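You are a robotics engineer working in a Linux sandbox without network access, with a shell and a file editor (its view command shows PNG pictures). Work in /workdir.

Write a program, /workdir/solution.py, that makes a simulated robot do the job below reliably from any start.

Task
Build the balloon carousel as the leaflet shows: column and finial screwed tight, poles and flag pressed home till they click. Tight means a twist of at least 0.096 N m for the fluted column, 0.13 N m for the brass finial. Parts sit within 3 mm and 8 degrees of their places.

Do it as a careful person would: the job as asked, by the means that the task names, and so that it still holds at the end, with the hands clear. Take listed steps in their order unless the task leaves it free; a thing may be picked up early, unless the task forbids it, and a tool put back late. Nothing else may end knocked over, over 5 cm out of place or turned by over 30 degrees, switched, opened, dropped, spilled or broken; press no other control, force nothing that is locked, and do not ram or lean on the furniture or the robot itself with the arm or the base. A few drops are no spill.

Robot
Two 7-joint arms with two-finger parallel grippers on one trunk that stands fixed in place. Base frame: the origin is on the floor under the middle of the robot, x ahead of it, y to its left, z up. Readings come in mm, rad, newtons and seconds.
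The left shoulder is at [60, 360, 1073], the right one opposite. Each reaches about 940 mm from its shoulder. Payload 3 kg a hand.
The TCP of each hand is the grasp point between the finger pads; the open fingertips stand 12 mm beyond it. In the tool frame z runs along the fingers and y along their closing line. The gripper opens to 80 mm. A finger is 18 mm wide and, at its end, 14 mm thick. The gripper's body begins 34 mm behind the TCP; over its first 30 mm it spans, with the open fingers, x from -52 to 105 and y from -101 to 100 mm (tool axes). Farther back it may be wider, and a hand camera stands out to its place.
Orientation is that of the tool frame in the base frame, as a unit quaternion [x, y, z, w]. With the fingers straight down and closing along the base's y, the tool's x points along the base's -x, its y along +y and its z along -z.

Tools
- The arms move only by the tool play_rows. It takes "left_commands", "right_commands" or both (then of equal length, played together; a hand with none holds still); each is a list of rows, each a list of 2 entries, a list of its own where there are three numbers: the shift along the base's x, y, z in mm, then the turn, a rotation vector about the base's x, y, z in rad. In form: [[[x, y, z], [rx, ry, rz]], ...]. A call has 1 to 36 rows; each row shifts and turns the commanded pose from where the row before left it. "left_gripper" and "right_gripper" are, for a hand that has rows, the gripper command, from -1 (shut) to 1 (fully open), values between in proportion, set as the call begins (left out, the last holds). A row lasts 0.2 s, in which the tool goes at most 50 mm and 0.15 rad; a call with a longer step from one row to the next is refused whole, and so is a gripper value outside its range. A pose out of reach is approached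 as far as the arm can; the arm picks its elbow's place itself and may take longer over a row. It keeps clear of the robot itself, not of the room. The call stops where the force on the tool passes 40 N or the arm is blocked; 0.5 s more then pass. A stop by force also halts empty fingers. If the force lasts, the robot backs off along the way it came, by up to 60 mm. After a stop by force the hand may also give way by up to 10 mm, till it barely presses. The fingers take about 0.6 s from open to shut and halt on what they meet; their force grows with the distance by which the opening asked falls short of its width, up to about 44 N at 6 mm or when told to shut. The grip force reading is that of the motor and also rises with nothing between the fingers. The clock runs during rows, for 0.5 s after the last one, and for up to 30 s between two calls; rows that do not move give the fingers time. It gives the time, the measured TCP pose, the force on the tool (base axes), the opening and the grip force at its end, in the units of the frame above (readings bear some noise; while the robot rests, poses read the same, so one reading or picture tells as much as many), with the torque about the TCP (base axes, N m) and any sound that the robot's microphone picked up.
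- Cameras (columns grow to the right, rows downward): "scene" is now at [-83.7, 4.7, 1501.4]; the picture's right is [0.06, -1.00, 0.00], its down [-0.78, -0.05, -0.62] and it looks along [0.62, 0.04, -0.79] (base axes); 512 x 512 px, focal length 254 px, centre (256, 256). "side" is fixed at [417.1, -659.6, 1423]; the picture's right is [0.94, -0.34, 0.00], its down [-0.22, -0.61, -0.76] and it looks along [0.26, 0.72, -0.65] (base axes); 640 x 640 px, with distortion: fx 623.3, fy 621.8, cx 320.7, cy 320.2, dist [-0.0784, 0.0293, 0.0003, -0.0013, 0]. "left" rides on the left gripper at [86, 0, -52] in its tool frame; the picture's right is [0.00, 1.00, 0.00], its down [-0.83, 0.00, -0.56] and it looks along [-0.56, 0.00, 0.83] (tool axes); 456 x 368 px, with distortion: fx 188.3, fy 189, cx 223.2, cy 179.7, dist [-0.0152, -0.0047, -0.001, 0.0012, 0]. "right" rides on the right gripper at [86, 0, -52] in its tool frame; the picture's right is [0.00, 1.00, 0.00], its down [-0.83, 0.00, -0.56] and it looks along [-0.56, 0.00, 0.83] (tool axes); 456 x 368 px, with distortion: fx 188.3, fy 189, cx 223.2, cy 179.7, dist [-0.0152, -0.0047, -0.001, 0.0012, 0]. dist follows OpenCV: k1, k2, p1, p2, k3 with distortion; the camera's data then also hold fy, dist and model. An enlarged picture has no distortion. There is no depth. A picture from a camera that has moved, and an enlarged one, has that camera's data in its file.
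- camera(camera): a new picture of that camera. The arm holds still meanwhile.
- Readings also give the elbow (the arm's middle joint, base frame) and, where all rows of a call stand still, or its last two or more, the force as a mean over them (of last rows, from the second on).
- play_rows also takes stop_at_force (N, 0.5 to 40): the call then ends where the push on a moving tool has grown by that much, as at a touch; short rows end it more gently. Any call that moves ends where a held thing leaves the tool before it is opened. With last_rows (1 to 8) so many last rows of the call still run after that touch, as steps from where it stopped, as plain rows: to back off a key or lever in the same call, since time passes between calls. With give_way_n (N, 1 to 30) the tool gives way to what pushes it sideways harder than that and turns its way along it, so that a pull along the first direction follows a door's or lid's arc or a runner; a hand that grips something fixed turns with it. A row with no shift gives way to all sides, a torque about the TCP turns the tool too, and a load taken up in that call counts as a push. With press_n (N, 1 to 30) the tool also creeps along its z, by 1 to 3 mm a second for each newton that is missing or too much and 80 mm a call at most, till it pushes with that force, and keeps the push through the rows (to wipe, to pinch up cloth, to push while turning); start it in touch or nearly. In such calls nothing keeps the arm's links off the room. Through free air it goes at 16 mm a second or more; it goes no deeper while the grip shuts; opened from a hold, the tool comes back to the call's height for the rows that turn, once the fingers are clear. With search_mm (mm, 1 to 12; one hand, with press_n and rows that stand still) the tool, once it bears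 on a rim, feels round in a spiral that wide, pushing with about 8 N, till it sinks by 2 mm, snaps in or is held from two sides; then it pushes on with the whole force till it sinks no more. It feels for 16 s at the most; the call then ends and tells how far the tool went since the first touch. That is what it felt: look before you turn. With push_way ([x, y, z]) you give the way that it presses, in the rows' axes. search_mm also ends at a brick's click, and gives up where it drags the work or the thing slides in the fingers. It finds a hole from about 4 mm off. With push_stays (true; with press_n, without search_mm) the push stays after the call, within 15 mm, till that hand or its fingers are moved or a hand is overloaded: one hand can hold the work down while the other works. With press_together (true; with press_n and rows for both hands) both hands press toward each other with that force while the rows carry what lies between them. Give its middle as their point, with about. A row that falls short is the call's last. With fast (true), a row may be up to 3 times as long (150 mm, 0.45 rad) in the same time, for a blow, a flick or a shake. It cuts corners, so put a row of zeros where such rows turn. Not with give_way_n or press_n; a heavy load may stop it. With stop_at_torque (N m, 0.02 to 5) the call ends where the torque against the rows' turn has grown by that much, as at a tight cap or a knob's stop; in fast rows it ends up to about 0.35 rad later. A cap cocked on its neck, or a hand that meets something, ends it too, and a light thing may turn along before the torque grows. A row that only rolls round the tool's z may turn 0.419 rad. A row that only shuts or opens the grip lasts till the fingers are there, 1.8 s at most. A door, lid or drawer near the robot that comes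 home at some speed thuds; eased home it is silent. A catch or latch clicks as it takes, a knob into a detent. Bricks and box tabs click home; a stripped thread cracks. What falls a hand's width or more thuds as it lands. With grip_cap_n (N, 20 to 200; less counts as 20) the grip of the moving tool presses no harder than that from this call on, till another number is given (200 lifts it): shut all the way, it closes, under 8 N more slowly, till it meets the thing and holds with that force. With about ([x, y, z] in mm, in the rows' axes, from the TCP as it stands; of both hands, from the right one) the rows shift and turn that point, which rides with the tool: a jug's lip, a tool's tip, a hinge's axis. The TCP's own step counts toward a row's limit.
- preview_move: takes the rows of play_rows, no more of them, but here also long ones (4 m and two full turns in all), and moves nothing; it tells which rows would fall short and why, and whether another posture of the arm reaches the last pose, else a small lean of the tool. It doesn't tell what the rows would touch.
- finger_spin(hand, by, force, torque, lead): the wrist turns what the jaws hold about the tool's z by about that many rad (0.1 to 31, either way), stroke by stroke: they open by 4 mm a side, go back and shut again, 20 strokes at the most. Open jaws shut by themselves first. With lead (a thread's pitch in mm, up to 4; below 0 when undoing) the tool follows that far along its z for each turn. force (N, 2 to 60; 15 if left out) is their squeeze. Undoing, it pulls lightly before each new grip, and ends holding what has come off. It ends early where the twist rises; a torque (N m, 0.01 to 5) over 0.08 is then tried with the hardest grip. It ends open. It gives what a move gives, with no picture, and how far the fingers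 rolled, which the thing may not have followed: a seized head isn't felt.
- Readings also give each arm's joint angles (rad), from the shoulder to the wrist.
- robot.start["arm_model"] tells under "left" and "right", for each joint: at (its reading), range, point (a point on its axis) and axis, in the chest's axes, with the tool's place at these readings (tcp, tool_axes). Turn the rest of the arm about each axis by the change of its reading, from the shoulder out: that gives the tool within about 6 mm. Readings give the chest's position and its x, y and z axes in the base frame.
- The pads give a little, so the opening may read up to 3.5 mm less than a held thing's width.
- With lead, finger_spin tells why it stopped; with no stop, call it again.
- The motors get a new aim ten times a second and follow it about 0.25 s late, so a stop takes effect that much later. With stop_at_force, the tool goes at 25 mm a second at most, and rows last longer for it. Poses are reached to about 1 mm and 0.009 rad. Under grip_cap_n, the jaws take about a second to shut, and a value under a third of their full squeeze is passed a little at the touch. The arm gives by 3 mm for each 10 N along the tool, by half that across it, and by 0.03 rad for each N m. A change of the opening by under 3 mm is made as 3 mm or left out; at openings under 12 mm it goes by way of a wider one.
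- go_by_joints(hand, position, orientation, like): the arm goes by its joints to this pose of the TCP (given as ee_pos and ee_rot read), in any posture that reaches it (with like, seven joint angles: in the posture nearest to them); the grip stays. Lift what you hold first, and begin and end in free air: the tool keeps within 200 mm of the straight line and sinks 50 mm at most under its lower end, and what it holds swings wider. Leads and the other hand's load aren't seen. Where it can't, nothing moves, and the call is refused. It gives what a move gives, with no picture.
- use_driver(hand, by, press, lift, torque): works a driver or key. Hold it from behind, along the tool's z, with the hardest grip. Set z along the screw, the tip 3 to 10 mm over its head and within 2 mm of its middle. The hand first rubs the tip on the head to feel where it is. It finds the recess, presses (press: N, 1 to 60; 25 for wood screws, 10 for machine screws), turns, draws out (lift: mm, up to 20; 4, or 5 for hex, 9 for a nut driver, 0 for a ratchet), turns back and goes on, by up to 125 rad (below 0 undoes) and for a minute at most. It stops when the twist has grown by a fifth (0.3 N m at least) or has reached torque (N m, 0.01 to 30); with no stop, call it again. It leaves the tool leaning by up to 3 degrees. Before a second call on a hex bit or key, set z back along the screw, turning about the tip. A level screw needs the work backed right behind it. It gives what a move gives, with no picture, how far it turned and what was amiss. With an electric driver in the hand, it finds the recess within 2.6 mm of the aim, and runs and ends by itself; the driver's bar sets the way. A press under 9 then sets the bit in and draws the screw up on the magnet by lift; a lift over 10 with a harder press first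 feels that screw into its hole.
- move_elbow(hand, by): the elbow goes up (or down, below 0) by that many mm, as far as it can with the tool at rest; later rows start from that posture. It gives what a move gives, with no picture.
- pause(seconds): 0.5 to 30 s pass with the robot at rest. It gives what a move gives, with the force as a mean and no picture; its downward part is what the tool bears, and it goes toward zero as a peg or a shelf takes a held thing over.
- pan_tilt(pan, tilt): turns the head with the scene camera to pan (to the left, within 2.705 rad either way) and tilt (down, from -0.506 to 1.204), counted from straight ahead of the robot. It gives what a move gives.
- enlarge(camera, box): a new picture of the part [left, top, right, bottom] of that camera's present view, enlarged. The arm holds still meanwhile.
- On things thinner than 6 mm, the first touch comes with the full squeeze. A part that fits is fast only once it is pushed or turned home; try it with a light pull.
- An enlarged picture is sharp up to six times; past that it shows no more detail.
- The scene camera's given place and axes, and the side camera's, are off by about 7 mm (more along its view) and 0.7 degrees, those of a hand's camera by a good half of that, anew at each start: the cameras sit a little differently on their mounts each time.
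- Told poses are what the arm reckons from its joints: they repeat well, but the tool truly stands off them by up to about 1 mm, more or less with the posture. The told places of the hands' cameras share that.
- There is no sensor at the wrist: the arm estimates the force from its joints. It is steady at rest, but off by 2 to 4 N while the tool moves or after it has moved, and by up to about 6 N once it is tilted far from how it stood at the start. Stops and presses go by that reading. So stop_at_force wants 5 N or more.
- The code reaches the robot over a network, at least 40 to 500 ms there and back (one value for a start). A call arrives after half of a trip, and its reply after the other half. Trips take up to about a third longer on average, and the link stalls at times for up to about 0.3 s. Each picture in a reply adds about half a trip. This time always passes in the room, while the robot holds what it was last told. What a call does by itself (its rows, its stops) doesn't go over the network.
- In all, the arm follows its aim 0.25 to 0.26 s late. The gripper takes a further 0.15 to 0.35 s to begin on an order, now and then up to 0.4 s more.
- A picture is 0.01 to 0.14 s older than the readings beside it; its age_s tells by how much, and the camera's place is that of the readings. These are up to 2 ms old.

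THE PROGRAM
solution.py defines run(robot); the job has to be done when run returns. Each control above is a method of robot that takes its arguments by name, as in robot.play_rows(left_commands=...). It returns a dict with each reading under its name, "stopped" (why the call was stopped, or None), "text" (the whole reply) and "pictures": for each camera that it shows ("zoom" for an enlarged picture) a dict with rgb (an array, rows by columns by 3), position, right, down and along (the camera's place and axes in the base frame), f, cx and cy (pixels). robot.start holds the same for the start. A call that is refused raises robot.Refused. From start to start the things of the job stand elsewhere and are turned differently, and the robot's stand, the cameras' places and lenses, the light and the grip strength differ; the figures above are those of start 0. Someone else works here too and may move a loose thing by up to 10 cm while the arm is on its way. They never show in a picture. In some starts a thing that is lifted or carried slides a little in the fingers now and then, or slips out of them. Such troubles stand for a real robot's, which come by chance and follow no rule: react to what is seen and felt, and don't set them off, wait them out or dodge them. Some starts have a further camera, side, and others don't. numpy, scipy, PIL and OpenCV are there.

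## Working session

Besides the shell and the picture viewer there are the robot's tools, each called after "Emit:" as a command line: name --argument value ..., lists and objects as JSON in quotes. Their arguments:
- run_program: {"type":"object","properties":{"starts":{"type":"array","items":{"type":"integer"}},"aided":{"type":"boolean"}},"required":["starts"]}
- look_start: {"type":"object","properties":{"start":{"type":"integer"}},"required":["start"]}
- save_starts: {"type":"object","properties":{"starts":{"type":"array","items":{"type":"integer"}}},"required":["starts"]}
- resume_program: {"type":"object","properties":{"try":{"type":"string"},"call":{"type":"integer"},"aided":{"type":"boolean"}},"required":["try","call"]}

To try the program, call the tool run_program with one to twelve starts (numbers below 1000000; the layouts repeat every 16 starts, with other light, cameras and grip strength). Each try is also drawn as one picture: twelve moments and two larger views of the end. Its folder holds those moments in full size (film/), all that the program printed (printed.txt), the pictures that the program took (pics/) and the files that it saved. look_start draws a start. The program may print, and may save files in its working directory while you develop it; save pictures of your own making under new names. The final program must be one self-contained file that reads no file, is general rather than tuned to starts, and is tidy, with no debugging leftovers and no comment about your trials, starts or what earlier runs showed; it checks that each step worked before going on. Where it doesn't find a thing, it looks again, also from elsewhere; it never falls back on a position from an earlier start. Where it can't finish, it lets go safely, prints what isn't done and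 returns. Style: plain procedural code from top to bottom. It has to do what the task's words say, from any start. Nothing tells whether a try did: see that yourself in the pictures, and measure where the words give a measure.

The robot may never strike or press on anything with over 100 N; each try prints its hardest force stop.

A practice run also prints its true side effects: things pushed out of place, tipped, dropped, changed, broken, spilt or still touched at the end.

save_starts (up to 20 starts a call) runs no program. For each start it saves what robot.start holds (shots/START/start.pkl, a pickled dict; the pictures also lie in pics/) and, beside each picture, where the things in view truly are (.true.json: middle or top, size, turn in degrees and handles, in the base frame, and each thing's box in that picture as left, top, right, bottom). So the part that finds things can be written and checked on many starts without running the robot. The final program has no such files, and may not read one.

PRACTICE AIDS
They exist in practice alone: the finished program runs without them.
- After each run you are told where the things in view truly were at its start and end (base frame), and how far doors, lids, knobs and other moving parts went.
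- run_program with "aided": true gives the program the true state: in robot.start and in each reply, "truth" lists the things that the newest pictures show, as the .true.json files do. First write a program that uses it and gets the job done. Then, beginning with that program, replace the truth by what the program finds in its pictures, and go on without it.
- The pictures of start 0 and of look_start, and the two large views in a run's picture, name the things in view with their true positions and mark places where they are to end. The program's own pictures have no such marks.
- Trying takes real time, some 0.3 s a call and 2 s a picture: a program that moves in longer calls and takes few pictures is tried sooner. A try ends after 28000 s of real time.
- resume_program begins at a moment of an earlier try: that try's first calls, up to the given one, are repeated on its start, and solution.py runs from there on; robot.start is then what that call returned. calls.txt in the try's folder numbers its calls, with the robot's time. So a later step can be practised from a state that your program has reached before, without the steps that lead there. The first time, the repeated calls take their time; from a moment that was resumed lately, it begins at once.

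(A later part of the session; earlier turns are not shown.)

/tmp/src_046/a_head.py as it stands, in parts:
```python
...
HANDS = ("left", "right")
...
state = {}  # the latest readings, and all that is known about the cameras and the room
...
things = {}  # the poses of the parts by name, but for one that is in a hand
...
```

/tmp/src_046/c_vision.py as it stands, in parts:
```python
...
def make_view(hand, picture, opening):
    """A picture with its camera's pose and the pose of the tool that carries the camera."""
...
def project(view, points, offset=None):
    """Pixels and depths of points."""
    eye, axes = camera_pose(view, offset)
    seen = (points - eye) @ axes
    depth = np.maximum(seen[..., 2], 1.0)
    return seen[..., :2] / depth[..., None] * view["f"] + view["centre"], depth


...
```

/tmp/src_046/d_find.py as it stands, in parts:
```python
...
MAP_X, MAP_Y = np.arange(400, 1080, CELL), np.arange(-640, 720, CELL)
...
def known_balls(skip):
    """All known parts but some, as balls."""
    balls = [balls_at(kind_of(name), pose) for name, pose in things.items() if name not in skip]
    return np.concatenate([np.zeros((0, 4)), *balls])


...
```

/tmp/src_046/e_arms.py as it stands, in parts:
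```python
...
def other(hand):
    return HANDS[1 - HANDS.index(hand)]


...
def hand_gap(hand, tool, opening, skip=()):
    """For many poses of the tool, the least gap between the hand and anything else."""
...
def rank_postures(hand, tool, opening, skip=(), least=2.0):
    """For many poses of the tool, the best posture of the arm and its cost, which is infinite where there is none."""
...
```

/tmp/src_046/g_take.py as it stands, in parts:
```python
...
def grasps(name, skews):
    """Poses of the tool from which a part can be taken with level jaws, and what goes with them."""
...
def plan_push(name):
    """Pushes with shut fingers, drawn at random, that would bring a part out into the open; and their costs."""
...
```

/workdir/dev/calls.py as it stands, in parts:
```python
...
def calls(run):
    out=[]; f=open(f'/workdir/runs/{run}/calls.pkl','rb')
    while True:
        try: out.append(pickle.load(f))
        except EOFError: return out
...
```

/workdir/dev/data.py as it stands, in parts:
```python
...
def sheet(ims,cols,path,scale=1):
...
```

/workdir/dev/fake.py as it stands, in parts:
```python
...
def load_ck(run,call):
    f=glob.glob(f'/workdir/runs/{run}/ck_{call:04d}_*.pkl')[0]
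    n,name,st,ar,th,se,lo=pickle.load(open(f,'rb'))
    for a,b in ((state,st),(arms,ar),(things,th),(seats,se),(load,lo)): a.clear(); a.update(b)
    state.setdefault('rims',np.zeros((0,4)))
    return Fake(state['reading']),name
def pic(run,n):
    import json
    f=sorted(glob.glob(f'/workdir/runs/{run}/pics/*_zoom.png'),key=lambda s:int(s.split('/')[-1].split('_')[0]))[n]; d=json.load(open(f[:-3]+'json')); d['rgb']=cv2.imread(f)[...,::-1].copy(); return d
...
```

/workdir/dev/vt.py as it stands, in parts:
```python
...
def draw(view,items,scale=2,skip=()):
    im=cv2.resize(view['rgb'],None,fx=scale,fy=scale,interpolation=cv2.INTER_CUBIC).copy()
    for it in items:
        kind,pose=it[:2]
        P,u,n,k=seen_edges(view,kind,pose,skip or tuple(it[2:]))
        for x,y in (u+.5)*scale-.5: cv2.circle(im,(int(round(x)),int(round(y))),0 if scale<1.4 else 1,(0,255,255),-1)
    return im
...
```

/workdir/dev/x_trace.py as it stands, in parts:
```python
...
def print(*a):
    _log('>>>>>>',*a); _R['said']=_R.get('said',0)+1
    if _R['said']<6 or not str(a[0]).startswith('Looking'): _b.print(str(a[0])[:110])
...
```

Emit:
run_program --starts '[89,90,92,93,94,95,96,97,98,99,100,102]'

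```text
start 89: the program ran to its end; ended at 649 s after 352 calls; force stops 0; side effects: none; picture: runs/046_start89/film.png
truly, at the start (base frame, mm): carousel base middle [719.0, 69.0, 747.0], turned 179.0 degrees; little balloon middle [861.0, -136.0, 745.0], turned -170.0 degrees; little balloon middle [801.0, -115.0, 745.0], turned -178.0 degrees; little balloon middle [551.0, -74.0, 745.0], turned -172.0 degrees; little balloon middle [687.0, -95.0, 745.0], turned -90.0 degrees; striped canopy middle [615.0, 258.0, 739.0], turned -14.0 degrees; fluted column middle [799.0, 219.0, 803.0], turned -97.0 degrees; brass pole middle [636.0, -203.0, 788.0], turned -98.0 degrees; brass pole middle [695.0, -211.0, 788.0], turned -98.0 degrees; brass pole middle [755.0, -219.0, 788.0], turned -98.0 degrees; brass pole middle [814.0, -227.0, 788.0], turned -98.0 degrees; brass finial middle [694.0, 372.0, 734.0], turned 42.0 degrees; little flag middle [585.0, 100.0, 725.0], turned -124.0 degrees; carousel parts board middle [721.0, -247.0, 738.0], turned -98.0 degrees; peg board middle [806.0, 274.0, 732.0], turned -97.0 degrees; straw hat brim middle [650.0, -480.0, 729.0], turned -78.0 degrees
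truly, at the end (base frame, mm): carousel base middle [689.0, 29.0, 747.0], turned 179.0 degrees; little balloon middle [861.0, -136.0, 745.0], turned -170.0 degrees; little balloon middle [801.0, -115.0, 745.0], turned -178.0 degrees; little balloon middle [551.0, -74.0, 745.0], turned -172.0 degrees; little balloon middle [687.0, -95.0, 745.0], turned -90.0 degrees; striped canopy middle [615.0, 258.0, 739.0], turned -14.0 degrees; fluted column middle [879.0, 89.0, 732.0], turned -166.0 degrees; brass pole middle [636.0, -203.0, 788.0], turned -98.0 degrees; brass pole middle [695.0, -211.0, 788.0], turned -98.0 degrees; brass pole middle [755.0, -219.0, 788.0], turned -98.0 degrees; brass pole middle [814.0, -227.0, 788.0], turned -98.0 degrees; brass finial middle [694.0, 372.0, 734.0], turned 42.0 degrees; little flag middle [585.0, 100.0, 725.0], turned -124.0 degrees
Looking again: stopped (left hand): the held thing left the tool; the commanded pose is now the measured one.
Looking again: there is no way to take the column.
Looking again: there is no way to take the column.
Looking again: there is no way to take the column.
Looking again: there is no way to take the column.
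Not done: column, pole 1, pole 2, pole 3, pole 4, balloon red, balloon blue, balloon yellow, balloon green, ca
real 1140 cpu 327

start 90: the program ran to its end; ended at 899 s after 527 calls; force stops 0; side effects: none; picture: runs/046_start90/film.png
truly, at the start (base frame, mm): carousel base middle [697.0, -72.0, 747.0], turned 73.0 degrees; little balloon middle [553.0, -365.0, 745.0], turned -106.0 degrees; little balloon middle [658.0, 49.0, 745.0], turned 71.0 degrees; little balloon middle [760.0, -343.0, 745.0], turned 105.0 degrees; little balloon middle [677.0, -354.0, 745.0], turned -113.0 degrees; striped canopy middle [576.0, 174.0, 739.0], turned -42.0 degrees; fluted column middle [771.0, 199.0, 803.0], turned -66.0 degrees; brass pole middle [594.0, -214.0, 788.0], turned -87.0 degrees; brass pole middle [654.0, -211.0, 788.0], turned -87.0 degrees; brass pole middle [714.0, -208.0, 788.0], turned -87.0 degrees; brass pole middle [774.0, -204.0, 788.0], turned -87.0 degrees; brass finial middle [716.0, 205.0, 734.0], turned -23.0 degrees; little flag middle [696.0, 122.0, 725.0], turned 155.0 degrees; carousel parts board middle [685.0, -241.0, 738.0], turned -87.0 degrees; peg board middle [748.0, 249.0, 732.0], turned -66.0 degrees; straw hat brim middle [650.0, -530.0, 729.0], turned -78.0 degrees
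truly, at the end (base frame, mm): carousel base middle [658.0, -82.0, 747.0], turned 20.0 degrees; little balloon middle [699.0, -100.0, 805.0], turned -64.0 degrees; little balloon middle [638.0, -123.0, 805.0], turned 4.0 degrees; little balloon middle [677.0, -40.0, 805.0], turned 166.0 degrees; little balloon middle [616.0, -63.0, 805.0], turned -108.0 degrees; striped canopy middle [658.0, -83.0, 873.0], turned -70.0 degrees; fluted column middle [658.0, -82.0, 832.0], turned -135.0 degrees; brass pole middle [616.0, -62.0, 812.0], turned 143.0 degrees; brass pole middle [639.0, -123.0, 812.0], turned 180.0 degrees; brass pole middle [700.0, -101.0, 812.0], turned -116.0 degrees; brass pole middle [677.0, -40.0, 812.0], turned -41.0 degrees; brass finial middle [658.0, -82.0, 906.0], turned -77.0 degrees; little flag middle [656.0, -75.0, 931.0], turned 107.0 degrees
The carousel is built.
real 1416 cpu 87

start 92: the program ran to its end; ended at 951 s after 594 calls; force stops 0; side effects: none; picture: runs/046_start92/film.png
truly, at the start (base frame, mm): carousel base middle [774.0, 94.0, 747.0], turned 61.0 degrees; little balloon middle [737.0, -281.0, 745.0], turned -122.0 degrees; little balloon middle [536.0, 128.0, 745.0], turned -23.0 degrees; little balloon middle [877.0, -226.0, 745.0], turned -54.0 degrees; little balloon middle [868.0, -163.0, 745.0], turned -112.0 degrees; striped canopy middle [638.0, 369.0, 739.0], turned 166.0 degrees; fluted column middle [790.0, 261.0, 803.0], turned -93.0 degrees; brass pole middle [615.0, -68.0, 788.0], turned -100.0 degrees; brass pole middle [674.0, -79.0, 788.0], turned -100.0 degrees; brass pole middle [733.0, -90.0, 788.0], turned -100.0 degrees; brass pole middle [792.0, -100.0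, 788.0], turned -100.0 degrees; brass finial middle [851.0, 317.0, 734.0], turned -170.0 degrees; little flag middle [764.0, 444.0, 726.0], turned 37.0 degrees; carousel parts board middle [698.0, -116.0, 738.0], turned -100.0 degrees; peg board middle [793.0, 316.0, 732.0], turned -93.0 degrees
truly, at the end (base frame, mm): carousel base middle [678.0, 44.0, 747.0], turned 41.0 degrees; little balloon middle [632.0, 48.0, 805.0], turned -92.0 degrees; little balloon middle [682.0, 91.0, 805.0], turned -110.0 degrees; little balloon middle [674.0, -1.0, 805.0], turned -8.0 degrees; little balloon middle [723.0, 41.0, 805.0], turned -4.0 degrees; striped canopy middle [678.0, 46.0, 873.0], turned 130.0 degrees; fluted column middle [678.0, 44.0, 832.0], turned -123.0 degrees; brass pole middle [632.0, 48.0, 812.0], turned 71.0 degrees; brass pole middle [724.0, 41.0, 812.0], turned -105.0 degrees; brass pole middle [682.0, 90.0, 812.0], turned -49.0 degrees; brass pole middle [674.0, -1.0, 812.0], turned 154.0 degrees; brass finial middle [678.0, 44.0, 906.0], turned 147.0 degrees; little flag middle [683.0, 40.0, 931.0], turned -46.0 degrees
Looking again: stopped in row 4 (left hand): the held thing left the tool; the commanded pose is now the measu
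The carousel is built.
real 1498 cpu 85

start 93: the program ran to its end; ended at 1245 s after 665 calls; force stops 0; side effects: none; picture: runs/046_start93/film.png
truly, at the start (base frame, mm): carousel base middle [711.0, 89.0, 747.0], turned 54.0 degrees; little balloon middle [537.0, 54.0, 745.0], turned 89.0 degrees; little balloon middle [775.0, -154.0, 763.0], turned -118.0 degrees; little balloon middle [653.0, -195.0, 745.0], turned 84.0 degrees; little balloon middle [821.0, -220.0, 745.0], turned -7.0 degrees; striped canopy middle [622.0, 418.0, 739.0], turned -50.0 degrees; fluted column middle [813.0, 329.0, 803.0], turned -72.0 degrees; brass pole middle [584.0, -92.0, 788.0], turned -81.0 degrees; brass pole middle [643.0, -83.0, 788.0], turned -81.0 degrees; brass pole middle [702.0, -73.0, 788.0], turned -81.0 degrees; brass pole middle [761.0, -64.0, 788.0], turned -81.0 degrees; brass finial middle [568.0, 261.0, 734.0], turned 21.0 degrees; little flag middle [668.0, 253.0, 726.0], turned -54.0 degrees; carousel parts board middle [678.0, -110.0, 738.0], turned -81.0 degrees; straw hat brim middle [650.0, -380.0, 729.0], turned -78.0 degrees; peg board middle [796.0, 381.0, 732.0], turned -72.0 degrees
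truly, at the end (base frame, mm): carousel base middle [667.0, 40.0, 747.0], turned 18.0 degrees; little balloon middle [687.0, 82.0, 805.0], turned -34.0 degrees; little balloon middle [708.0, 20.0, 805.0], turned -160.0 degrees; little balloon middle [626.0, 62.0, 805.0], turned -58.0 degrees; little balloon middle [646.0, 0.0, 805.0], turned 125.0 degrees; striped canopy middle [666.0, 41.0, 873.0], turned -72.0 degrees; fluted column middle [667.0, 40.0, 832.0], turned -122.0 degrees; brass pole middle [626.0, 61.0, 812.0], turned 126.0 degrees; brass pole middle [687.0, 82.0, 812.0], turned -60.0 degrees; brass pole middle [708.0, 20.0, 812.0], turned -106.0 degrees; brass pole middle [646.0, -1.0, 812.0], turned 159.0 degrees; brass finial middle [667.0, 40.0, 906.0], turned -113.0 degrees; little flag middle [661.0, 38.0, 931.0], turned -162.0 degrees
Looking again: the balloon red is not where it was.
Looking again: stopped in row 5 (left hand): the held thing left the tool; the commanded pose is now the measu
The carousel is built.
real 1832 cpu 120

start 94: the program ran to its end; ended at 961 s after 497 calls; force stops 0; side effects: none; picture: runs/046_start94/film.png
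truly, at the start (base frame, mm): carousel base middle [660.0, 58.0, 747.0], turned -24.0 degrees; little balloon middle [571.0, -63.0, 745.0], turned 177.0 degrees; little balloon middle [554.0, -225.0, 745.0], turned -167.0 degrees; little balloon middle [653.0, -246.0, 745.0], turned -143.0 degrees; little balloon middle [828.0, 118.0, 745.0], turned 43.0 degrees; striped canopy middle [654.0, 367.0, 739.0], turned -57.0 degrees; fluted column middle [822.0, 273.0, 803.0], turned -89.0 degrees; brass pole middle [647.0, -122.0, 788.0], turned -88.0 degrees; brass pole middle [707.0, -119.0, 788.0], turned -88.0 degrees; brass pole middle [767.0, -116.0, 788.0], turned -88.0 degrees; brass pole middle [826.0, -114.0, 788.0], turned -88.0 degrees; brass finial middle [831.0, 426.0, 734.0], turned -57.0 degrees; little flag middle [625.0, 191.0, 725.0], turned -159.0 degrees; carousel parts board middle [738.0, -150.0, 738.0], turned -88.0 degrees; straw hat brim middle [650.0, -430.0, 729.0], turned -78.0 degrees; hat band middle [795.0, -380.0, 726.0], turned -90.0 degrees
truly, at the end (base frame, mm): carousel base middle [659.0, 64.0, 747.0], turned -33.0 degrees; little balloon middle [614.0, 55.0, 805.0], turned -167.0 degrees; little balloon middle [650.0, 108.0, 805.0], turned 107.0 degrees; little balloon middle [668.0, 19.0, 805.0], turned -125.0 degrees; little balloon middle [704.0, 74.0, 805.0], turned -44.0 degrees; striped canopy middle [659.0, 64.0, 873.0], turned -123.0 degrees; fluted column middle [659.0, 64.0, 832.0], turned -116.0 degrees; brass pole middle [668.0, 19.0, 812.0], turned -108.0 degrees; brass pole middle [704.0, 73.0, 812.0], turned -131.0 degrees; brass pole middle [649.0, 109.0, 812.0], turned -28.0 degrees; brass pole middle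 [614.0, 54.0, 812.0], turned -66.0 degrees; brass finial middle [659.0, 64.0, 906.0], turned -139.0 degrees; little flag middle [665.0, 60.0, 931.0], turned -31.0 degrees
The carousel is built.
real 1474 cpu 78

start 95: the program ran to its end; ended at 1011 s after 523 calls; force stops 0; side effects: none; picture: runs/046_start95/film.png
truly, at the start (base frame, mm): carousel base middle [737.0, 60.0, 747.0], turned -91.0 degrees; little balloon middle [723.0, -245.0, 763.0], turned 106.0 degrees; little balloon middle [601.0, 53.0, 745.0], turned -98.0 degrees; little balloon middle [561.0, -50.0, 745.0], turned -59.0 degrees; little balloon middle [769.0, -64.0, 745.0], turned -40.0 degrees; striped canopy middle [605.0, 323.0, 739.0], turned -35.0 degrees; fluted column middle [759.0, 248.0, 803.0], turned -96.0 degrees; brass pole middle [655.0, -173.0, 788.0], turned -81.0 degrees; brass pole middle [714.0, -164.0, 788.0], turned -81.0 degrees; brass pole middle [773.0, -155.0, 788.0], turned -81.0 degrees; brass pole middle [833.0, -146.0, 788.0], turned -81.0 degrees; brass finial middle [779.0, 200.0, 734.0], turned 153.0 degrees; little flag middle [544.0, 183.0, 726.0], turned -164.0 degrees; peg board middle [765.0, 303.0, 732.0], turned -96.0 degrees; carousel parts board middle [749.0, -191.0, 738.0], turned -81.0 degrees
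truly, at the end (base frame, mm): carousel base middle [699.0, 5.0, 747.0], turned -119.0 degrees; little balloon middle [654.0, -7.0, 805.0], turned 138.0 degrees; little balloon middle [686.0, 49.0, 805.0], turned -10.0 degrees; little balloon middle [711.0, -40.0, 805.0], turned 152.0 degrees; little balloon middle [742.0, 17.0, 805.0], turned -146.0 degrees; striped canopy middle [698.0, 5.0, 873.0], turned -29.0 degrees; fluted column middle [699.0, 5.0, 832.0], turned -143.0 degrees; brass pole middle [686.0, 49.0, 812.0], turned 45.0 degrees; brass pole middle [743.0, 17.0, 812.0], turned -56.0 degrees; brass pole middle [711.0, -40.0, 812.0], turned -154.0 degrees; brass pole middle [654.0, -8.0, 812.0], turned 5.0 degrees; brass finial middle [699.0, 5.0, 906.0], turned 102.0 degrees; little flag middle [704.0, 1.0, 931.0], turned -30.0 degrees
The carousel is built.
real 1576 cpu 82

start 96: the program ran to its end; ended at 1180 s after 595 calls; force stops 0; side effects: none; picture: runs/046_start96/film.png
truly, at the start (base frame, mm): carousel base middle [713.0, -12.0, 747.0], turned -6.0 degrees; little balloon middle [729.0, -295.0, 745.0], turned -24.0 degrees; little balloon middle [895.0, -148.0, 745.0], turned 0.0 degrees; little balloon middle [621.0, -124.0, 745.0], turned 26.0 degrees; little balloon middle [665.0, -334.0, 745.0], turned 12.0 degrees; striped canopy middle [676.0, 194.0, 739.0], turned 123.0 degrees; fluted column middle [853.0, 217.0, 803.0], turned -90.0 degrees; brass pole middle [665.0, -178.0, 788.0], turned -90.0 degrees; brass pole middle [725.0, -178.0, 788.0], turned -90.0 degrees; brass pole middle [785.0, -178.0, 788.0], turned -90.0 degrees; brass pole middle [845.0, -178.0, 788.0], turned -90.0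 degrees; brass finial middle [834.0, -14.0, 734.0], turned 165.0 degrees; little flag middle [810.0, 392.0, 726.0], turned 93.0 degrees; carousel parts board middle [755.0, -210.0, 738.0], turned -90.0 degrees; peg board middle [853.0, 272.0, 732.0], turned -90.0 degrees
truly, at the end (base frame, mm): carousel base middle [642.0, 27.0, 747.0], turned -24.0 degrees; little balloon middle [625.0, 70.0, 805.0], turned -4.0 degrees; little balloon middle [684.0, 43.0, 805.0], turned -7.0 degrees; little balloon middle [598.0, 11.0, 805.0], turned 40.0 degrees; little balloon middle [658.0, -16.0, 805.0], turned 138.0 degrees; striped canopy middle [641.0, 27.0, 873.0], turned 66.0 degrees; fluted column middle [642.0, 27.0, 832.0], turned -122.0 degrees; brass pole middle [658.0, -16.0, 812.0], turned -155.0 degrees; brass pole middle [684.0, 44.0, 812.0], turned -64.0 degrees; brass pole middle [625.0, 70.0, 812.0], turned 43.0 degrees; brass pole middle [599.0, 10.0, 812.0], turned -44.0 degrees; brass finial middle [642.0, 27.0, 906.0], turned 149.0 degrees; little flag middle [639.0, 21.0, 931.0], turned -111.0 degrees
The carousel is built.
real 1805 cpu 97

start 97: the program ran to its end; ended at 960 s after 563 calls; force stops 0; side effects: none; picture: runs/046_start97/film.png
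truly, at the start (base frame, mm): carousel base middle [808.0, 82.0, 747.0], turned -2.0 degrees; little balloon middle [863.0, -84.0, 745.0], turned -3.0 degrees; little balloon middle [537.0, -3.0, 745.0], turned 125.0 degrees; little balloon middle [636.0, -94.0, 745.0], turned -64.0 degrees; little balloon middle [837.0, -305.0, 745.0], turned 149.0 degrees; striped canopy middle [687.0, 260.0, 739.0], turned 2.0 degrees; fluted column middle [800.0, 215.0, 803.0], turned -90.0 degrees; brass pole middle [620.0, -163.0, 788.0], turned -90.0 degrees; brass pole middle [680.0, -163.0, 788.0], turned -90.0 degrees; brass pole middle [740.0, -162.0, 788.0], turned -90.0 degrees; brass pole middle [800.0, -162.0, 788.0], turned -90.0 degrees; brass finial middle [689.0, 103.0, 734.0], turned -54.0 degrees; little flag middle [849.0, 270.0, 726.0], turned -120.0 degrees; carousel parts board middle [710.0, -194.0, 738.0], turned -90.0 degrees; straw hat brim middle [650.0, -480.0, 729.0], turned -78.0 degrees; peg board middle [800.0, 270.0, 732.0], turned -90.0 degrees
truly, at the end (base frame, mm): carousel base middle [659.0, -2.0, 747.0], turned -19.0 degrees; little balloon middle [639.0, 38.0, 805.0], turned -46.0 degrees; little balloon middle [700.0, 18.0, 805.0], turned 170.0 degrees; little balloon middle [618.0, -23.0, 805.0], turned 23.0 degrees; little balloon middle [679.0, -43.0, 805.0], turned -66.0 degrees; striped canopy middle [658.0, -2.0, 873.0], turned -19.0 degrees; fluted column middle [659.0, -2.0, 832.0], turned -124.0 degrees; brass pole middle [618.0, -22.0, 812.0], turned 2.0 degrees; brass pole middle [700.0, 18.0, 812.0], turned -123.0 degrees; brass pole middle [679.0, -44.0, 812.0], turned -134.0 degrees; brass pole middle [639.0,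 39.0, 812.0], turned 40.0 degrees; brass finial middle [659.0, -2.0, 906.0], turned -149.0 degrees; little flag middle [657.0, -9.0, 931.0], turned -106.0 degrees
The carousel is built.
real 1628 cpu 91

start 98: the program ran to its end; ended at 1062 s after 594 calls; force stops 0; side effects: none; picture: runs/046_start98/film.png
truly, at the start (base frame, mm): carousel base middle [678.0, 9.0, 747.0], turned 118.0 degrees; little balloon middle [815.0, -121.0, 745.0], turned 113.0 degrees; little balloon middle [536.0, -207.0, 745.0], turned 134.0 degrees; little balloon middle [679.0, -248.0, 763.0], turned 145.0 degrees; little balloon middle [844.0, -50.0, 745.0], turned 89.0 degrees; striped canopy middle [656.0, 197.0, 739.0], turned 65.0 degrees; fluted column middle [824.0, 231.0, 803.0], turned -83.0 degrees; brass pole middle [623.0, -196.0, 788.0], turned -90.0 degrees; brass pole middle [683.0, -196.0, 788.0], turned -90.0 degrees; brass pole middle [743.0, -196.0, 788.0], turned -90.0 degrees; brass pole middle [803.0, -197.0, 788.0], turned -90.0 degrees; brass finial middle [793.0, 425.0, 734.0], turned 109.0 degrees; little flag middle [717.0, 398.0, 726.0], turned -82.0 degrees; carousel parts board middle [712.0, -228.0, 738.0], turned -90.0 degrees; peg board middle [817.0, 286.0, 732.0], turned -83.0 degrees
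truly, at the end (base frame, mm): carousel base middle [678.0, 9.0, 747.0], turned 116.0 degrees; little balloon middle [634.0, 24.0, 805.0], turned 115.0 degrees; little balloon middle [693.0, 53.0, 805.0], turned -89.0 degrees; little balloon middle [663.0, -34.0, 805.0], turned 61.0 degrees; little balloon middle [721.0, -5.0, 805.0], turned 146.0 degrees; striped canopy middle [678.0, 9.0, 873.0], turned 26.0 degrees; fluted column middle [678.0, 9.0, 832.0], turned -112.0 degrees; brass pole middle [634.0, 24.0, 812.0], turned -101.0 degrees; brass pole middle [721.0, -6.0, 812.0], turned -124.0 degrees; brass pole middle [693.0, 53.0, 812.0], turned -48.0 degrees; brass pole middle [663.0, -34.0, 812.0], turned 102.0 degrees; brass finial middle [678.0, 9.0, 906.0], turned 25.0 degrees; little flag middle [680.0, 3.0, 931.0], turned -67.0 degrees
The carousel is built.
real 1668 cpu 91

start 99: the program ran to its end; ended at 1039 s after 533 calls; force stops 0; side effects: none; picture: runs/046_start99/film.png
truly, at the start (base frame, mm): carousel base middle [751.0, 111.0, 747.0], turned 179.0 degrees; little balloon middle [624.0, -252.0, 745.0], turned 59.0 degrees; little balloon middle [713.0, -77.0, 745.0], turned -9.0 degrees; little balloon middle [758.0, -21.0, 745.0], turned 63.0 degrees; little balloon middle [861.0, -41.0, 745.0], turned 84.0 degrees; striped canopy middle [635.0, 349.0, 739.0], turned -131.0 degrees; fluted column middle [794.0, 279.0, 803.0], turned -79.0 degrees; brass pole middle [615.0, -128.0, 788.0], turned -90.0 degrees; brass pole middle [675.0, -128.0, 788.0], turned -90.0 degrees; brass pole middle [735.0, -128.0, 788.0], turned -90.0 degrees; brass pole middle [795.0, -128.0, 788.0], turned -90.0 degrees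; brass finial middle [859.0, 237.0, 734.0], turned -145.0 degrees; little flag middle [849.0, 319.0, 725.0], turned -118.0 degrees; carousel parts board middle [705.0, -160.0, 738.0], turned -90.0 degrees; peg board middle [783.0, 333.0, 732.0], turned -79.0 degrees; hat band middle [795.0, -380.0, 726.0], turned -90.0 degrees
truly, at the end (base frame, mm): carousel base middle [660.0, 74.0, 747.0], turned 160.0 degrees; little balloon middle [641.0, 116.0, 805.0], turned 64.0 degrees; little balloon middle [701.0, 94.0, 805.0], turned -74.0 degrees; little balloon middle [619.0, 55.0, 805.0], turned -117.0 degrees; little balloon middle [680.0, 33.0, 805.0], turned 166.0 degrees; striped canopy middle [660.0, 75.0, 873.0], turned 160.0 degrees; fluted column middle [660.0, 74.0, 832.0], turned -124.0 degrees; brass pole middle [641.0, 116.0, 812.0], turned 37.0 degrees; brass pole middle [702.0, 94.0, 812.0], turned -74.0 degrees; brass pole middle [680.0, 33.0, 812.0], turned -157.0 degrees; brass pole middle [619.0, 55.0, 812.0], turned 24.0 degrees; brass finial middle [660.0, 74.0, 906.0], turned 168.0 degrees; little flag middle [658.0, 68.0, 931.0], turned -107.0 degrees
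The carousel is built.
real 1608 cpu 82

start 100: the program ran to its end; ended at 1075 s after 610 calls; force stops 0; side effects: none; picture: runs/046_start100/film.png
truly, at the start (base frame, mm): carousel base middle [762.0, 10.0, 747.0], turned -138.0 degrees; little balloon middle [589.0, -8.0, 745.0], turned 131.0 degrees; little balloon middle [730.0, -332.0, 745.0], turned 32.0 degrees; little balloon middle [551.0, -266.0, 745.0], turned -125.0 degrees; little balloon middle [818.0, -128.0, 745.0], turned 12.0 degrees; striped canopy middle [620.0, 260.0, 739.0], turned -93.0 degrees; fluted column middle [769.0, 180.0, 803.0], turned -74.0 degrees; brass pole middle [577.0, -194.0, 788.0], turned -82.0 degrees; brass pole middle [636.0, -186.0, 788.0], turned -82.0 degrees; brass pole middle [696.0, -177.0, 788.0], turned -82.0 degrees; brass pole middle [755.0, -168.0, 788.0], turned -82.0 degrees; brass finial middle [620.0, 79.0, 734.0], turned -136.0 degrees; little flag middle [872.0, 340.0, 726.0], turned 102.0 degrees; carousel parts board middle [670.0, -213.0, 738.0], turned -82.0 degrees; peg board middle [755.0, 233.0, 732.0], turned -74.0 degrees
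truly, at the end (base frame, mm): carousel base middle [708.0, -5.0, 747.0], turned -169.0 degrees; little balloon middle [670.0, 21.0, 805.0], turned 124.0 degrees; little balloon middle [733.0, 34.0, 805.0], turned 10.0 degrees; little balloon middle [683.0, -43.0, 805.0], turned 60.0 degrees; little balloon middle [746.0, -30.0, 805.0], turned 157.0 degrees; striped canopy middle [707.0, -6.0, 873.0], turned -79.0 degrees; fluted column middle [708.0, -5.0, 832.0], turned -118.0 degrees; brass pole middle [682.0, -43.0, 812.0], turned -116.0 degrees; brass pole middle [733.0, 33.0, 812.0], turned -55.0 degrees; brass pole middle [746.0, -30.0, 812.0], turned -101.0 degrees; brass pole middle [670.0, 21.0, 812.0], turned 20.0 degrees; brass finial middle [708.0, -5.0, 906.0], turned 179.0 degrees; little flag middle [709.0, -11.0, 931.0], turned -77.0 degrees
The carousel is built.
real 1766 cpu 203

start 102: the program ran to its end; ended at 1261 s after 659 calls; force stops 0; side effects: none; picture: runs/046_start102/film.png
truly, at the start (base frame, mm): carousel base middle [650.0, 38.0, 747.0], turned 84.0 degrees; little balloon middle [611.0, -308.0, 745.0], turned 87.0 degrees; little balloon middle [789.0, -157.0, 745.0], turned 80.0 degrees; little balloon middle [711.0, -122.0, 745.0], turned -28.0 degrees; little balloon middle [620.0, -75.0, 745.0], turned 144.0 degrees; striped canopy middle [699.0, 271.0, 739.0], turned 91.0 degrees; fluted column middle [825.0, 133.0, 803.0], turned -91.0 degrees; brass pole middle [639.0, -222.0, 788.0], turned -81.0 degrees; brass pole middle [698.0, -212.0, 788.0], turned -81.0 degrees; brass pole middle [757.0, -203.0, 788.0], turned -81.0 degrees; brass pole middle [816.0, -193.0, 788.0], turned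 -81.0 degrees; brass finial middle [568.0, 240.0, 734.0], turned -88.0 degrees; little flag middle [795.0, 279.0, 725.0], turned -77.0 degrees; carousel parts board middle [733.0, -239.0, 738.0], turned -81.0 degrees; peg board middle [826.0, 188.0, 732.0], turned -91.0 degrees; straw hat brim middle [650.0, -480.0, 729.0], turned -78.0 degrees
truly, at the end (base frame, mm): carousel base middle [650.0, 35.0, 747.0], turned 47.0 degrees; little balloon middle [648.0, 82.0, 805.0], turned 141.0 degrees; little balloon middle [696.0, 37.0, 805.0], turned -16.0 degrees; little balloon middle [604.0, 34.0, 805.0], turned -81.0 degrees; little balloon middle [652.0, -11.0, 805.0], turned 42.0 degrees; striped canopy middle [650.0, 35.0, 873.0], turned 47.0 degrees; fluted column middle [650.0, 35.0, 832.0], turned -133.0 degrees; brass pole middle [604.0, 34.0, 812.0], turned 28.0 degrees; brass pole middle [696.0, 37.0, 812.0], turned -92.0 degrees; brass pole middle [652.0, -10.0, 812.0], turned -158.0 degrees; brass pole middle [648.0, 81.0, 812.0], turned 58.0 degrees; brass finial middle [650.0, 35.0, 906.0], turned -153.0 degrees; little flag middle [645.0, 31.0, 931.0], turned -137.0 degrees
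Looking again: stopped in row 5 (right hand): the held thing left the tool; the commanded pose is now the meas
Looking again: the balloon yellow is not where it was.
The carousel is built.
real 1850 cpu 116
```

View /workdir/runs/046_start89/film.png

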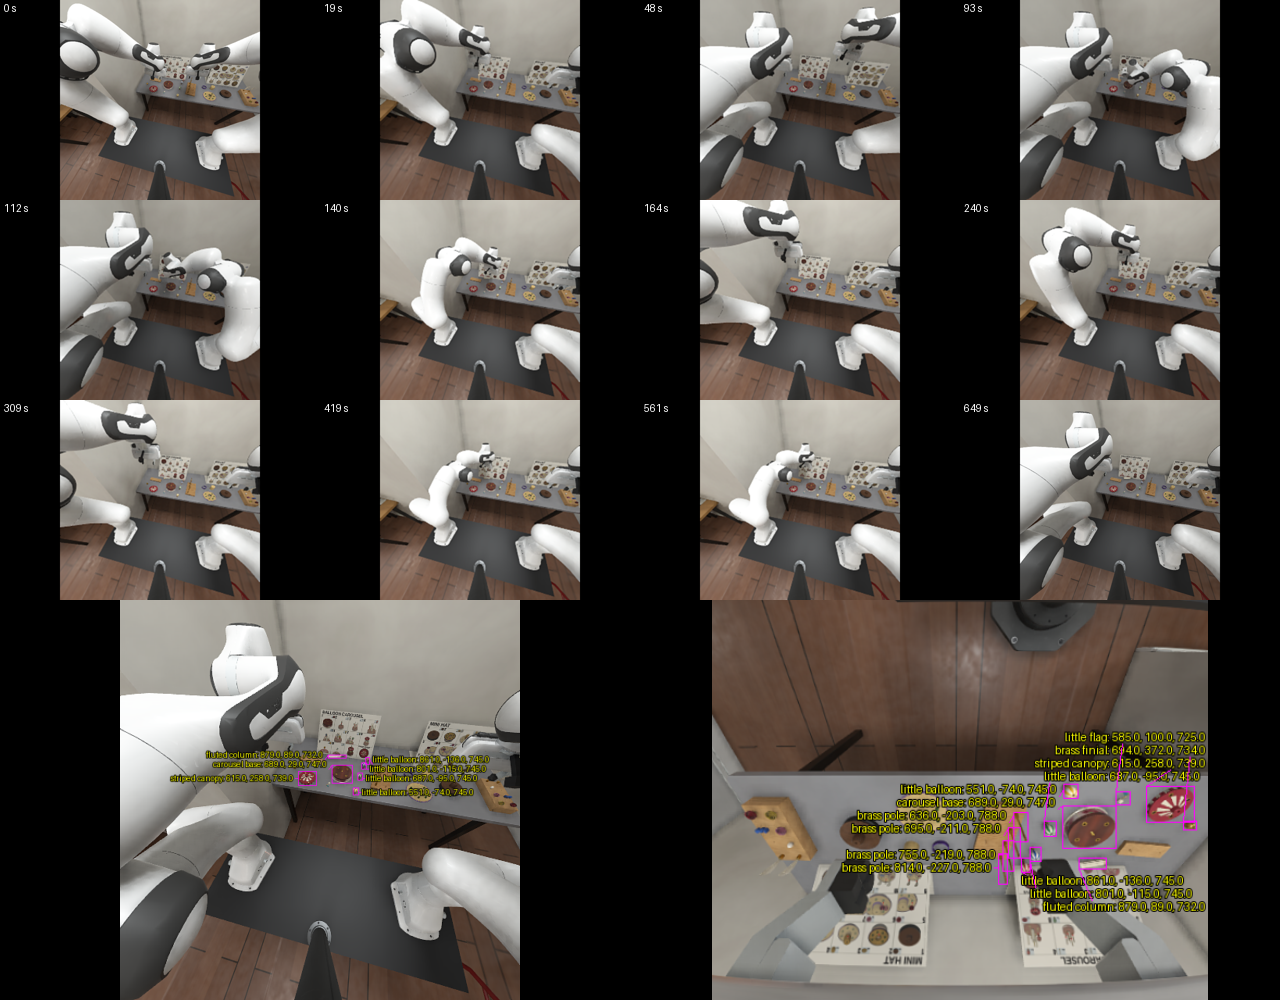

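```bash
cd /workdir; grep -v "base_turn\|fit \[1\] canopy" runs/046_start89/trace.txt | sed -n '1,140p' | cut -c1-200; ls runs/046_start89
```

```text
    23   29  find_base [16]  -> None 
    61   53  calibrate [26] left  -> <[719.1  69.6 719. ] h134 t0.0> 
    61   53  calibrate [26] right  -> <[718.9  68.  720. ] h134 t0.0> 
    61   53  search [16] canopy arr(353045, 3)  -> (<[615.5 258.2 719.7] h31 t0.0>,0.73) 
    61   53  search [16] balloon red arr(353045, 3)  -> (<[ 861.8 -136.4  719.8] h-29 t0.0>,0.56) 
    61   53  search [16] balloon blue arr(353045, 3)  -> (<[ 801.5 -115.4  719.7] h-130 t0.0>,0.52) 
    61   53  search [16] balloon yellow arr(353045, 3)  -> (<[551.3 -74.5 717.8] h17 t0.0>,0.60) 
    61   53  search [16] balloon green arr(353045, 3)  -> (<[687.9 -95.3 718.3] h60 t0.0>,0.54) 
    61   53  search [16] column arr(840350, 3)  -> (<[798.6 220.  733.1] h-8 t0.1>,0.66) 
    61   53  search [16] pole 1 arr(353045, 3)  -> (<[ 696.4 -211.2  726.6] h-72 t0.1>,0.73) 
    61   53  search [16] pole 2 arr(353045, 3)  -> (<[ 756.  -219.1  726.7] h-48 t0.1>,0.76) 
    61   53  search [16] pole 3 arr(353045, 3)  -> (<[ 815.6 -227.1  726.8] h-109 t0.0>,0.74) 
    61   53  search [16] pole 4 arr(353045, 3)  -> (<[ 636.6 -203.3  726.8] h36 t0.0>,0.79) 
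    61   53  search [16] finial arr(353045, 3)  -> (<[694.6 372.1 719.3] h113 t0.0>,0.74) 
    61   53  search [16] flag arr(353045, 3)  -> (<[603.8  96.  726.6] h-124 t91.5>,0.55) 
    61   53 take_stock 0  -> None 
      base <[719.   68.8 719.5] h134 t0.0>
      canopy <[615.5 258.2 719.7] h31 t0.0>
      balloon red <[ 861.8 -136.4  719.8] h-29 t0.0>
      balloon blue <[ 801.5 -115.4  719.7] h-130 t0.0>
      balloon yellow <[551.3 -74.5 717.8] h17 t0.0>
      balloon green <[687.9 -95.3 718.3] h60 t0.0>
      column <[798.6 220.  733.1] h-8 t0.1>
      finial <[694.6 372.1 719.3] h113 t0.0>
      flag <[603.8  96.  726.6] h-124 t91.5>
      pole 1 <[ 696.4 -211.2  726.6] h-72 t0.1>
      pole 2 <[ 756.  -219.1  726.7] h-48 t0.1>
      pole 3 <[ 815.6 -227.1  726.8] h-109 t0.0>
      pole 4 <[ 636.6 -203.3  726.8] h36 t0.0>
      levels [719.0, 720.0] wall 492 offs [array([ 2.5,  1.4, -2.5, -1.5, -5.3,  1.7]), array([-0.3,  2. ,  3.6,  7.7,  1.6, -2.2])]
    95   56   locate [1] base  -> 0.56 <[718.8  68.3 719.8] h134 t0.0>
   101   59   lower right 38.32  -> 0.02 z [718.5  68.4 778.1] F [-1.6, 0.3, 0.3] op 20.8 clicked False
   102   60  pick_up base {..}  -> True right w 7.1 slant 23 <[-22.5   0.2  53.5] h-179 t156.8>
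   109   66   fit [1] base <[688.8  28.2 720. ] h134 t0.0> [1] [6] riders=[0] -> (<[688.9  28.1 719.8] h135 t0.0>,0.87) 
   109   66  look_at_base right  -> True <[688.9  28.1 719.8] h135 t0.0>
   109   66 bring_base_near   -> None 
   109   66 clear_the_way   -> None 
   123   73   locate [1] column  -> 0.53 <[798.5 220.1 733.2] h-8 t0.0>
   133   78   lower left 56.87  -> -0.63 z [798.7 220.1 848.6] F [-1.0, -0.5, 0.0] op 18.1 clicked False
   134   79  pick_up column {..}  -> True left w 5.0 slant 0 <[  0.    0.  115.4] h173 t180.0>
            *** 81 go_by_joints ['stopped (left hand): the held thing left the tool; the commanded pose is now the measured ']
   137   81   carry {..}  -> ! 
   137   81  put_on column  -> ! 
   137   81 fit_part column  -> ! 
>>>>>> Looking again: stopped (left hand): the held thing left the tool; the commanded pose is now the measured one.
   143   85 back_off   -> None 
   170  114  find_base [16]  -> None 
   170  114  search [16] canopy arr(353045, 3)  -> (<[615.6 258.5 719.6] h-149 t0.0>,0.75) 
   170  114  search [16] balloon red arr(353045, 3)  -> (<[ 862.3 -136.4  719.2] h117 t0.0>,0.56) 
   170  114  search [16] balloon blue arr(353045, 3)  -> (<[ 802.  -115.5  719. ] h139 t0.0>,0.53) 
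   170  114  search [16] balloon yellow arr(353045, 3)  -> (<[550.9 -75.  719.1] h-150 t0.0>,0.58) 
   170  114  search [16] balloon green arr(353045, 3)  -> (<[687.8 -95.6 718.8] h124 t0.0>,0.51) 
   170  114  search [16] column arr(840350, 3)  -> (<[862.9 156.8 731.5] h16 t88.7>,0.57) 
   170  114  search [16] pole 1 arr(353045, 3)  -> (<[ 756.4 -219.4  726.4] h21 t0.1>,0.74) 
   170  114  search [16] pole 2 arr(353045, 3)  -> (<[ 696.8 -211.5  726.5] h-87 t0.1>,0.71) 
   170  114  search [16] pole 3 arr(353045, 3)  -> (<[ 816.1 -227.4  726.3] h119 t0.0>,0.74) 
   170  114  search [16] pole 4 arr(353045, 3)  -> (<[ 636.8 -203.3  726.9] h4 t0.1>,0.73) 
   170  114  search [16] finial arr(353045, 3)  -> (<[695.1 372.9 718.7] h-114 t0.0>,0.76) 
   170  114  search [16] flag arr(353045, 3)  -> (<[603.9  96.5 725.9] h-124 t89.0>,0.52) 
   170  114 take_stock 1  -> None 
      base <[689.9  29.1 717.9] h134 t0.0>
      canopy <[615.6 258.5 719.6] h-149 t0.0>
      balloon red <[ 862.3 -136.4  719.2] h117 t0.0>
      balloon blue <[ 802.  -115.5  719. ] h139 t0.0>
      balloon yellow <[550.9 -75.  719.1] h-150 t0.0>
      balloon green <[687.8 -95.6 718.8] h124 t0.0>
      column <[862.9 156.8 731.5] h16 t88.7>
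      finial <[695.1 372.9 718.7] h-114 t0.0>
      flag <[603.9  96.5 725.9] h-124 t89.0>
      pole 1 <[ 756.4 -219.4  726.4] h21 t0.1>
      pole 2 <[ 696.8 -211.5  726.5] h-87 t0.1>
      pole 3 <[ 816.1 -227.4  726.3] h119 t0.0>
      pole 4 <[ 636.8 -203.3  726.9] h4 t0.1>
      levels [719.0, 720.0] wall 492 offs [array([ 2.5,  1.4, -2.5, -1.5, -5.3,  1.7]), array([-0.3,  2. ,  3.6,  7.7,  1.6, -2.2])]
   170  114 bring_base_near   -> None 
   170  114 clear_the_way   -> None 
   208  119   locate [2] column  -> 3.26 <[861.9 156.8 731.4] h15 t89.8>
   208  119  look_closely column  -> None 
   208  119  pick_up column {..}  -> False {}
   208  119   pick_up column {..} [-0.8 -0.4  0.   0.4  0.8]  -> False {}
   208  119  shift_aside column  -> False 
   208  119  push_out column  -> False 
   208  119 fit_part column  -> ! 
>>>>>> Looking again: there is no way to take the column.
   215  122 back_off   -> None 
   243  152  find_base [16]  -> None 
   243  152  search [16] canopy arr(353045, 3)  -> (<[615.4 258.5 719.8] h-149 t0.0>,0.77) 
   243  152  search [16] balloon red arr(353045, 3)  -> (<[ 862.4 -136.2  719.2] h152 t0.0>,0.56) 
   243  152  search [16] balloon blue arr(353045, 3)  -> (<[ 802.  -115.4  719.3] h-37 t0.0>,0.55) 
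   243  152  search [16] balloon yellow arr(353045, 3)  -> (<[551.6 -75.3 719.2] h-137 t0.0>,0.63) 
   243  152  search [16] balloon green arr(353045, 3)  -> (<[687.9 -95.2 719.7] h-81 t0.0>,0.50) 
   243  152  search [16] column arr(840350, 3)  -> (<[856.3 157.2 738.5] h21 t94.1>,0.56) 
   243  152  search [16] pole 1 arr(353045, 3)  -> (<[ 756.5 -219.3  726.1] h-38 t0.0>,0.74) 
   243  152  search [16] pole 2 arr(353045, 3)  -> (<[ 816.1 -227.5  726.5] h-174 t0.0>,0.71) 
   243  152  search [16] pole 3 arr(353045, 3)  -> (<[ 697.  -211.5  726.1] h109 t0.0>,0.74) 
   243  152  search [16] pole 4 arr(353045, 3)  -> (<[ 637.1 -203.5  726.5] h174 t0.1>,0.76) 
   243  152  search [16] finial arr(353045, 3)  -> (<[694.7 372.8 718.6] h-156 t0.0>,0.78) 
   243  152  search [16] flag arr(353045, 3)  -> (<[603.9  96.1 727. ] h-125 t95.9>,0.63) 
   243  152 take_stock 2  -> None 
      base <[689.4  29.1 718.7] h134 t0.0>
      canopy <[615.4 258.5 719.8] h-149 t0.0>
      balloon red <[ 862.4 -136.2  719.2] h152 t0.0>
      balloon blue <[ 802.  -115.4  719.3] h-37 t0.0>
      balloon yellow <[551.6 -75.3 719.2] h-137 t0.0>
      balloon green <[687.9 -95.2 719.7] h-81 t0.0>
      column <[856.3 157.2 738.5] h21 t94.1>
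      finial <[694.7 372.8 718.6] h-156 t0.0>
      flag <[603.9  96.1 727. ] h-125 t95.9>
      pole 1 <[ 756.5 -219.3  726.1] h-38 t0.0>
      pole 2 <[ 816.1 -227.5  726.5] h-174 t0.0>
      pole 3 <[ 697.  -211.5  726.1] h109 t0.0>
      pole 4 <[ 637.1 -203.5  726.5] h174 t0.1>
      levels [719.0, 720.0] wall 492 offs [array([ 2.5,  1.4, -2.5, -1.5, -5.3,  1.7]), array([-0.3,  2. ,  3.6,  7.7,  1.6, -2.2])]
   243  152 bring_base_near   -> None 
   243  152 clear_the_way   -> None 
   281  157   locate [2] column  -> 6.97 <[860.3 158.2 732.9] h15 t90.6>
   281  157  look_closely column  -> None 
   281  157  pick_up column {..}  -> False {}
   281  157   pick_up column {..} [-0.8 -0.4  0.   0.4  0.8]  -> False {}
   281  157  shift_aside column  -> False 
   281  157  push_out column  -> False 
   281  157 fit_part column  -> ! 
>>>>>> Looking again: there is no way to take the column.
   288  160 back_off   -> None 
   315  189  find_base [16]  -> None 
   315  189  search [16] canopy arr(353045, 3)  -> (<[615.3 258.5 719.6] h-59 t0.0>,0.74) 
   315  189  search [16] balloon red arr(353045, 3)  -> (<[ 861.9 -136.2  719.5] h-25 t0.0>,0.56) 
   315  189  search [16] balloon blue arr(353045, 3)  -> (<[ 801.8 -115.1  718.9] h56 t0.0>,0.52) 
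   315  189  search [16] balloon yellow arr(353045, 3)  -> (<[551.4 -74.5 718. ] h-3 t0.0>,0.61) 
   315  189  search [16] balloon green arr(353045, 3)  -> (<[687.6 -95.5 718.7] h-165 t0.0>,0.55) 
   315  189  search [16] column arr(840350, 3)  -> (<[862.8 156.9 731.4] h15 t88.9>,0.57) 
   315  189  search [16] pole 1 arr(353045, 3)  -> (<[ 696.3 -211.   726.1] h111 t0.0>,0.78) 
   315  189  search [16] pole 2 arr(353045, 3)  -> (<[ 756.1 -219.   726.2] h20 t0.0>,0.78) 
   315  189  search [16] pole 3 arr(353045, 3)  -> (<[ 815.7 -227.   726.4] h102 t0.0>,0.75) 
   315  189  search [16] pole 4 arr(353045, 3)  -> (<[ 636.8 -203.1  726.3] h27 t0.0>,0.79) 
   315  189  search [16] finial arr(353045, 3)  -> (<[694.6 372.8 718.8] h-45 t0.0>,0.72) 
   315  189  search [16] flag arr(353045, 3)  -> (<[603.5  96.4 726.7] h-124 t93.7>,0.67) 
   315  189 take_stock 3  -> None 
      base <[689.7  28.9 718. ] h135 t0.0>
      canopy <[615.3 258.5 719.6] h-59 t0.0>
calls.pkl
calls.txt
ck_0066_column.pkl
ck_0080_putcolumn.pkl
ck_0081_setback.pkl
ck_0114_column.pkl
ck_0119_setback.pkl
ck_0152_column.pkl
ck_0157_setback.pkl
ck_0189_column.pkl
ck_0194_setback.pkl
ck_0227_column.pkl
ck_0232_setback.pkl
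ck_0265_column.pkl
ck_0270_setback.pkl
ck_0303_column.pkl
ck_0308_setback.pkl
ck_0341_column.pkl
ck_0346_setback.pkl
ck_0352_end.pkl
film
film.png
pics
printed.txt
solution.py
trace.txt
```

```bash
cd /workdir; cat > /tmp/k1.py <<'EOF'
exec(open('/workdir/dev/fake.py').read())
load_ck('046_start89',119); name='column'
print(things[name], 'back',state['back'][(MAP_Y>0)&(MAP_Y<200)][::5], state['front'])
ways=grasps(name,np.arange(-2,3)*0.4)
for hand in HANDS:
    g=hand_gap(hand,ways['tool'],ways['opening'],[other(hand)])
    j,c=rank_postures(hand,ways['tool'],ways['opening'],[other(hand)])
    print(hand,(g>2).sum(),len(g),np.isfinite(c).sum())
    sh=state['sheet']; state['sheet']=sh[:0]
    g=hand_gap(hand,ways['tool'],ways['opening'],[other(hand)])
    j,c=rank_postures(hand,ways['tool'],ways['opening'],[other(hand)])
    print('  no sheet',(g>2).sum(),len(g),np.isfinite(c).sum()); state['sheet']=sh
P=plan_push(name); print(P and len(P['costs']))
if P:
  for hand in HANDS:
    (places, axes), skip = P["tool"], [other(hand)]
    j,c=rank_postures(hand,(places,axes),0,skip); print(hand,np.isfinite(c).sum())
import matplotlib; matplotlib.use('Agg'); import matplotlib.pyplot as plt
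plt.figure(figsize=(9,9)); b=known_balls([]); 
for x in b: plt.gca().add_patch(plt.Circle((x[1],x[0]),x[3],color='b',alpha=.2))
s=state['sheet']; s=s[s[:,2]<800]; plt.plot(s[:,1],s[:,0],'k.')
plt.contour(MAP_Y,MAP_X,state['heights'],[1,30]); plt.axis('equal'); plt.xlim(500,-400); plt.ylim(480,1050); plt.savefig('/tmp/v.png')
EOF
python3 /tmp/k1.py
```

```text
(array([861.86, 156.76, 731.39]), array([[ 0.41, -0.88,  0.24],
       [ 0.11, -0.22, -0.97],
       [ 0.91,  0.42,  0.  ]])) back [900. 900. 900. 900. 900. 900. 900. 900. 900. 900.] 524.0
left 0 270 0
  no sheet 33 270 0
right 0 270 0
  no sheet 33 270 0
0
left 0
right 0Traceback (most recent call last):
  File "/tmp/k1.py", line 18, in <module>
    import matplotlib; matplotlib.use('Agg'); import matplotlib.pyplot as plt
    ^^^^^^^^^^^^^^^^^
ModuleNotFoundError: No module named 'matplotlib'
```

```bash
cd /workdir; ls runs/046_start89/film | head -20; cat > /tmp/k2.py <<'EOF'
exec(open('/workdir/dev/fake.py').read())
run='046_start89'
load_ck(run,119); name='column'
ims=[]
for c in calls(run):
    if 114<c['n']<=119 and c['name']=='enlarge':
        E_=[c['n'] for c in calls(run) if c['name']=='enlarge' and 'out' in c]
        v=make_view(c['args']['camera'],pic(run,E_.index(c['n'])),80); 
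        im=draw(v,[('column',things[name],name)],1.5)
        for p in project(v,state['sheet'][:,:3]-[9,0,0])[0]*1.5: cv2.circle(im,(int(p[0]),int(p[1])),2,(255,0,0),-1)
        ims.append(im)
sheet(ims,2,'/tmp/v.png')
EOF
python3 /tmp/k2.py
```

```text
00_0s.png
01_19s.png
02_48s.png
03_93s.png
04_112s.png
05_140s.png
06_164s.png
07_240s.png
08_309s.png
09_419s.png
10_561s.png
11_649s.png
```

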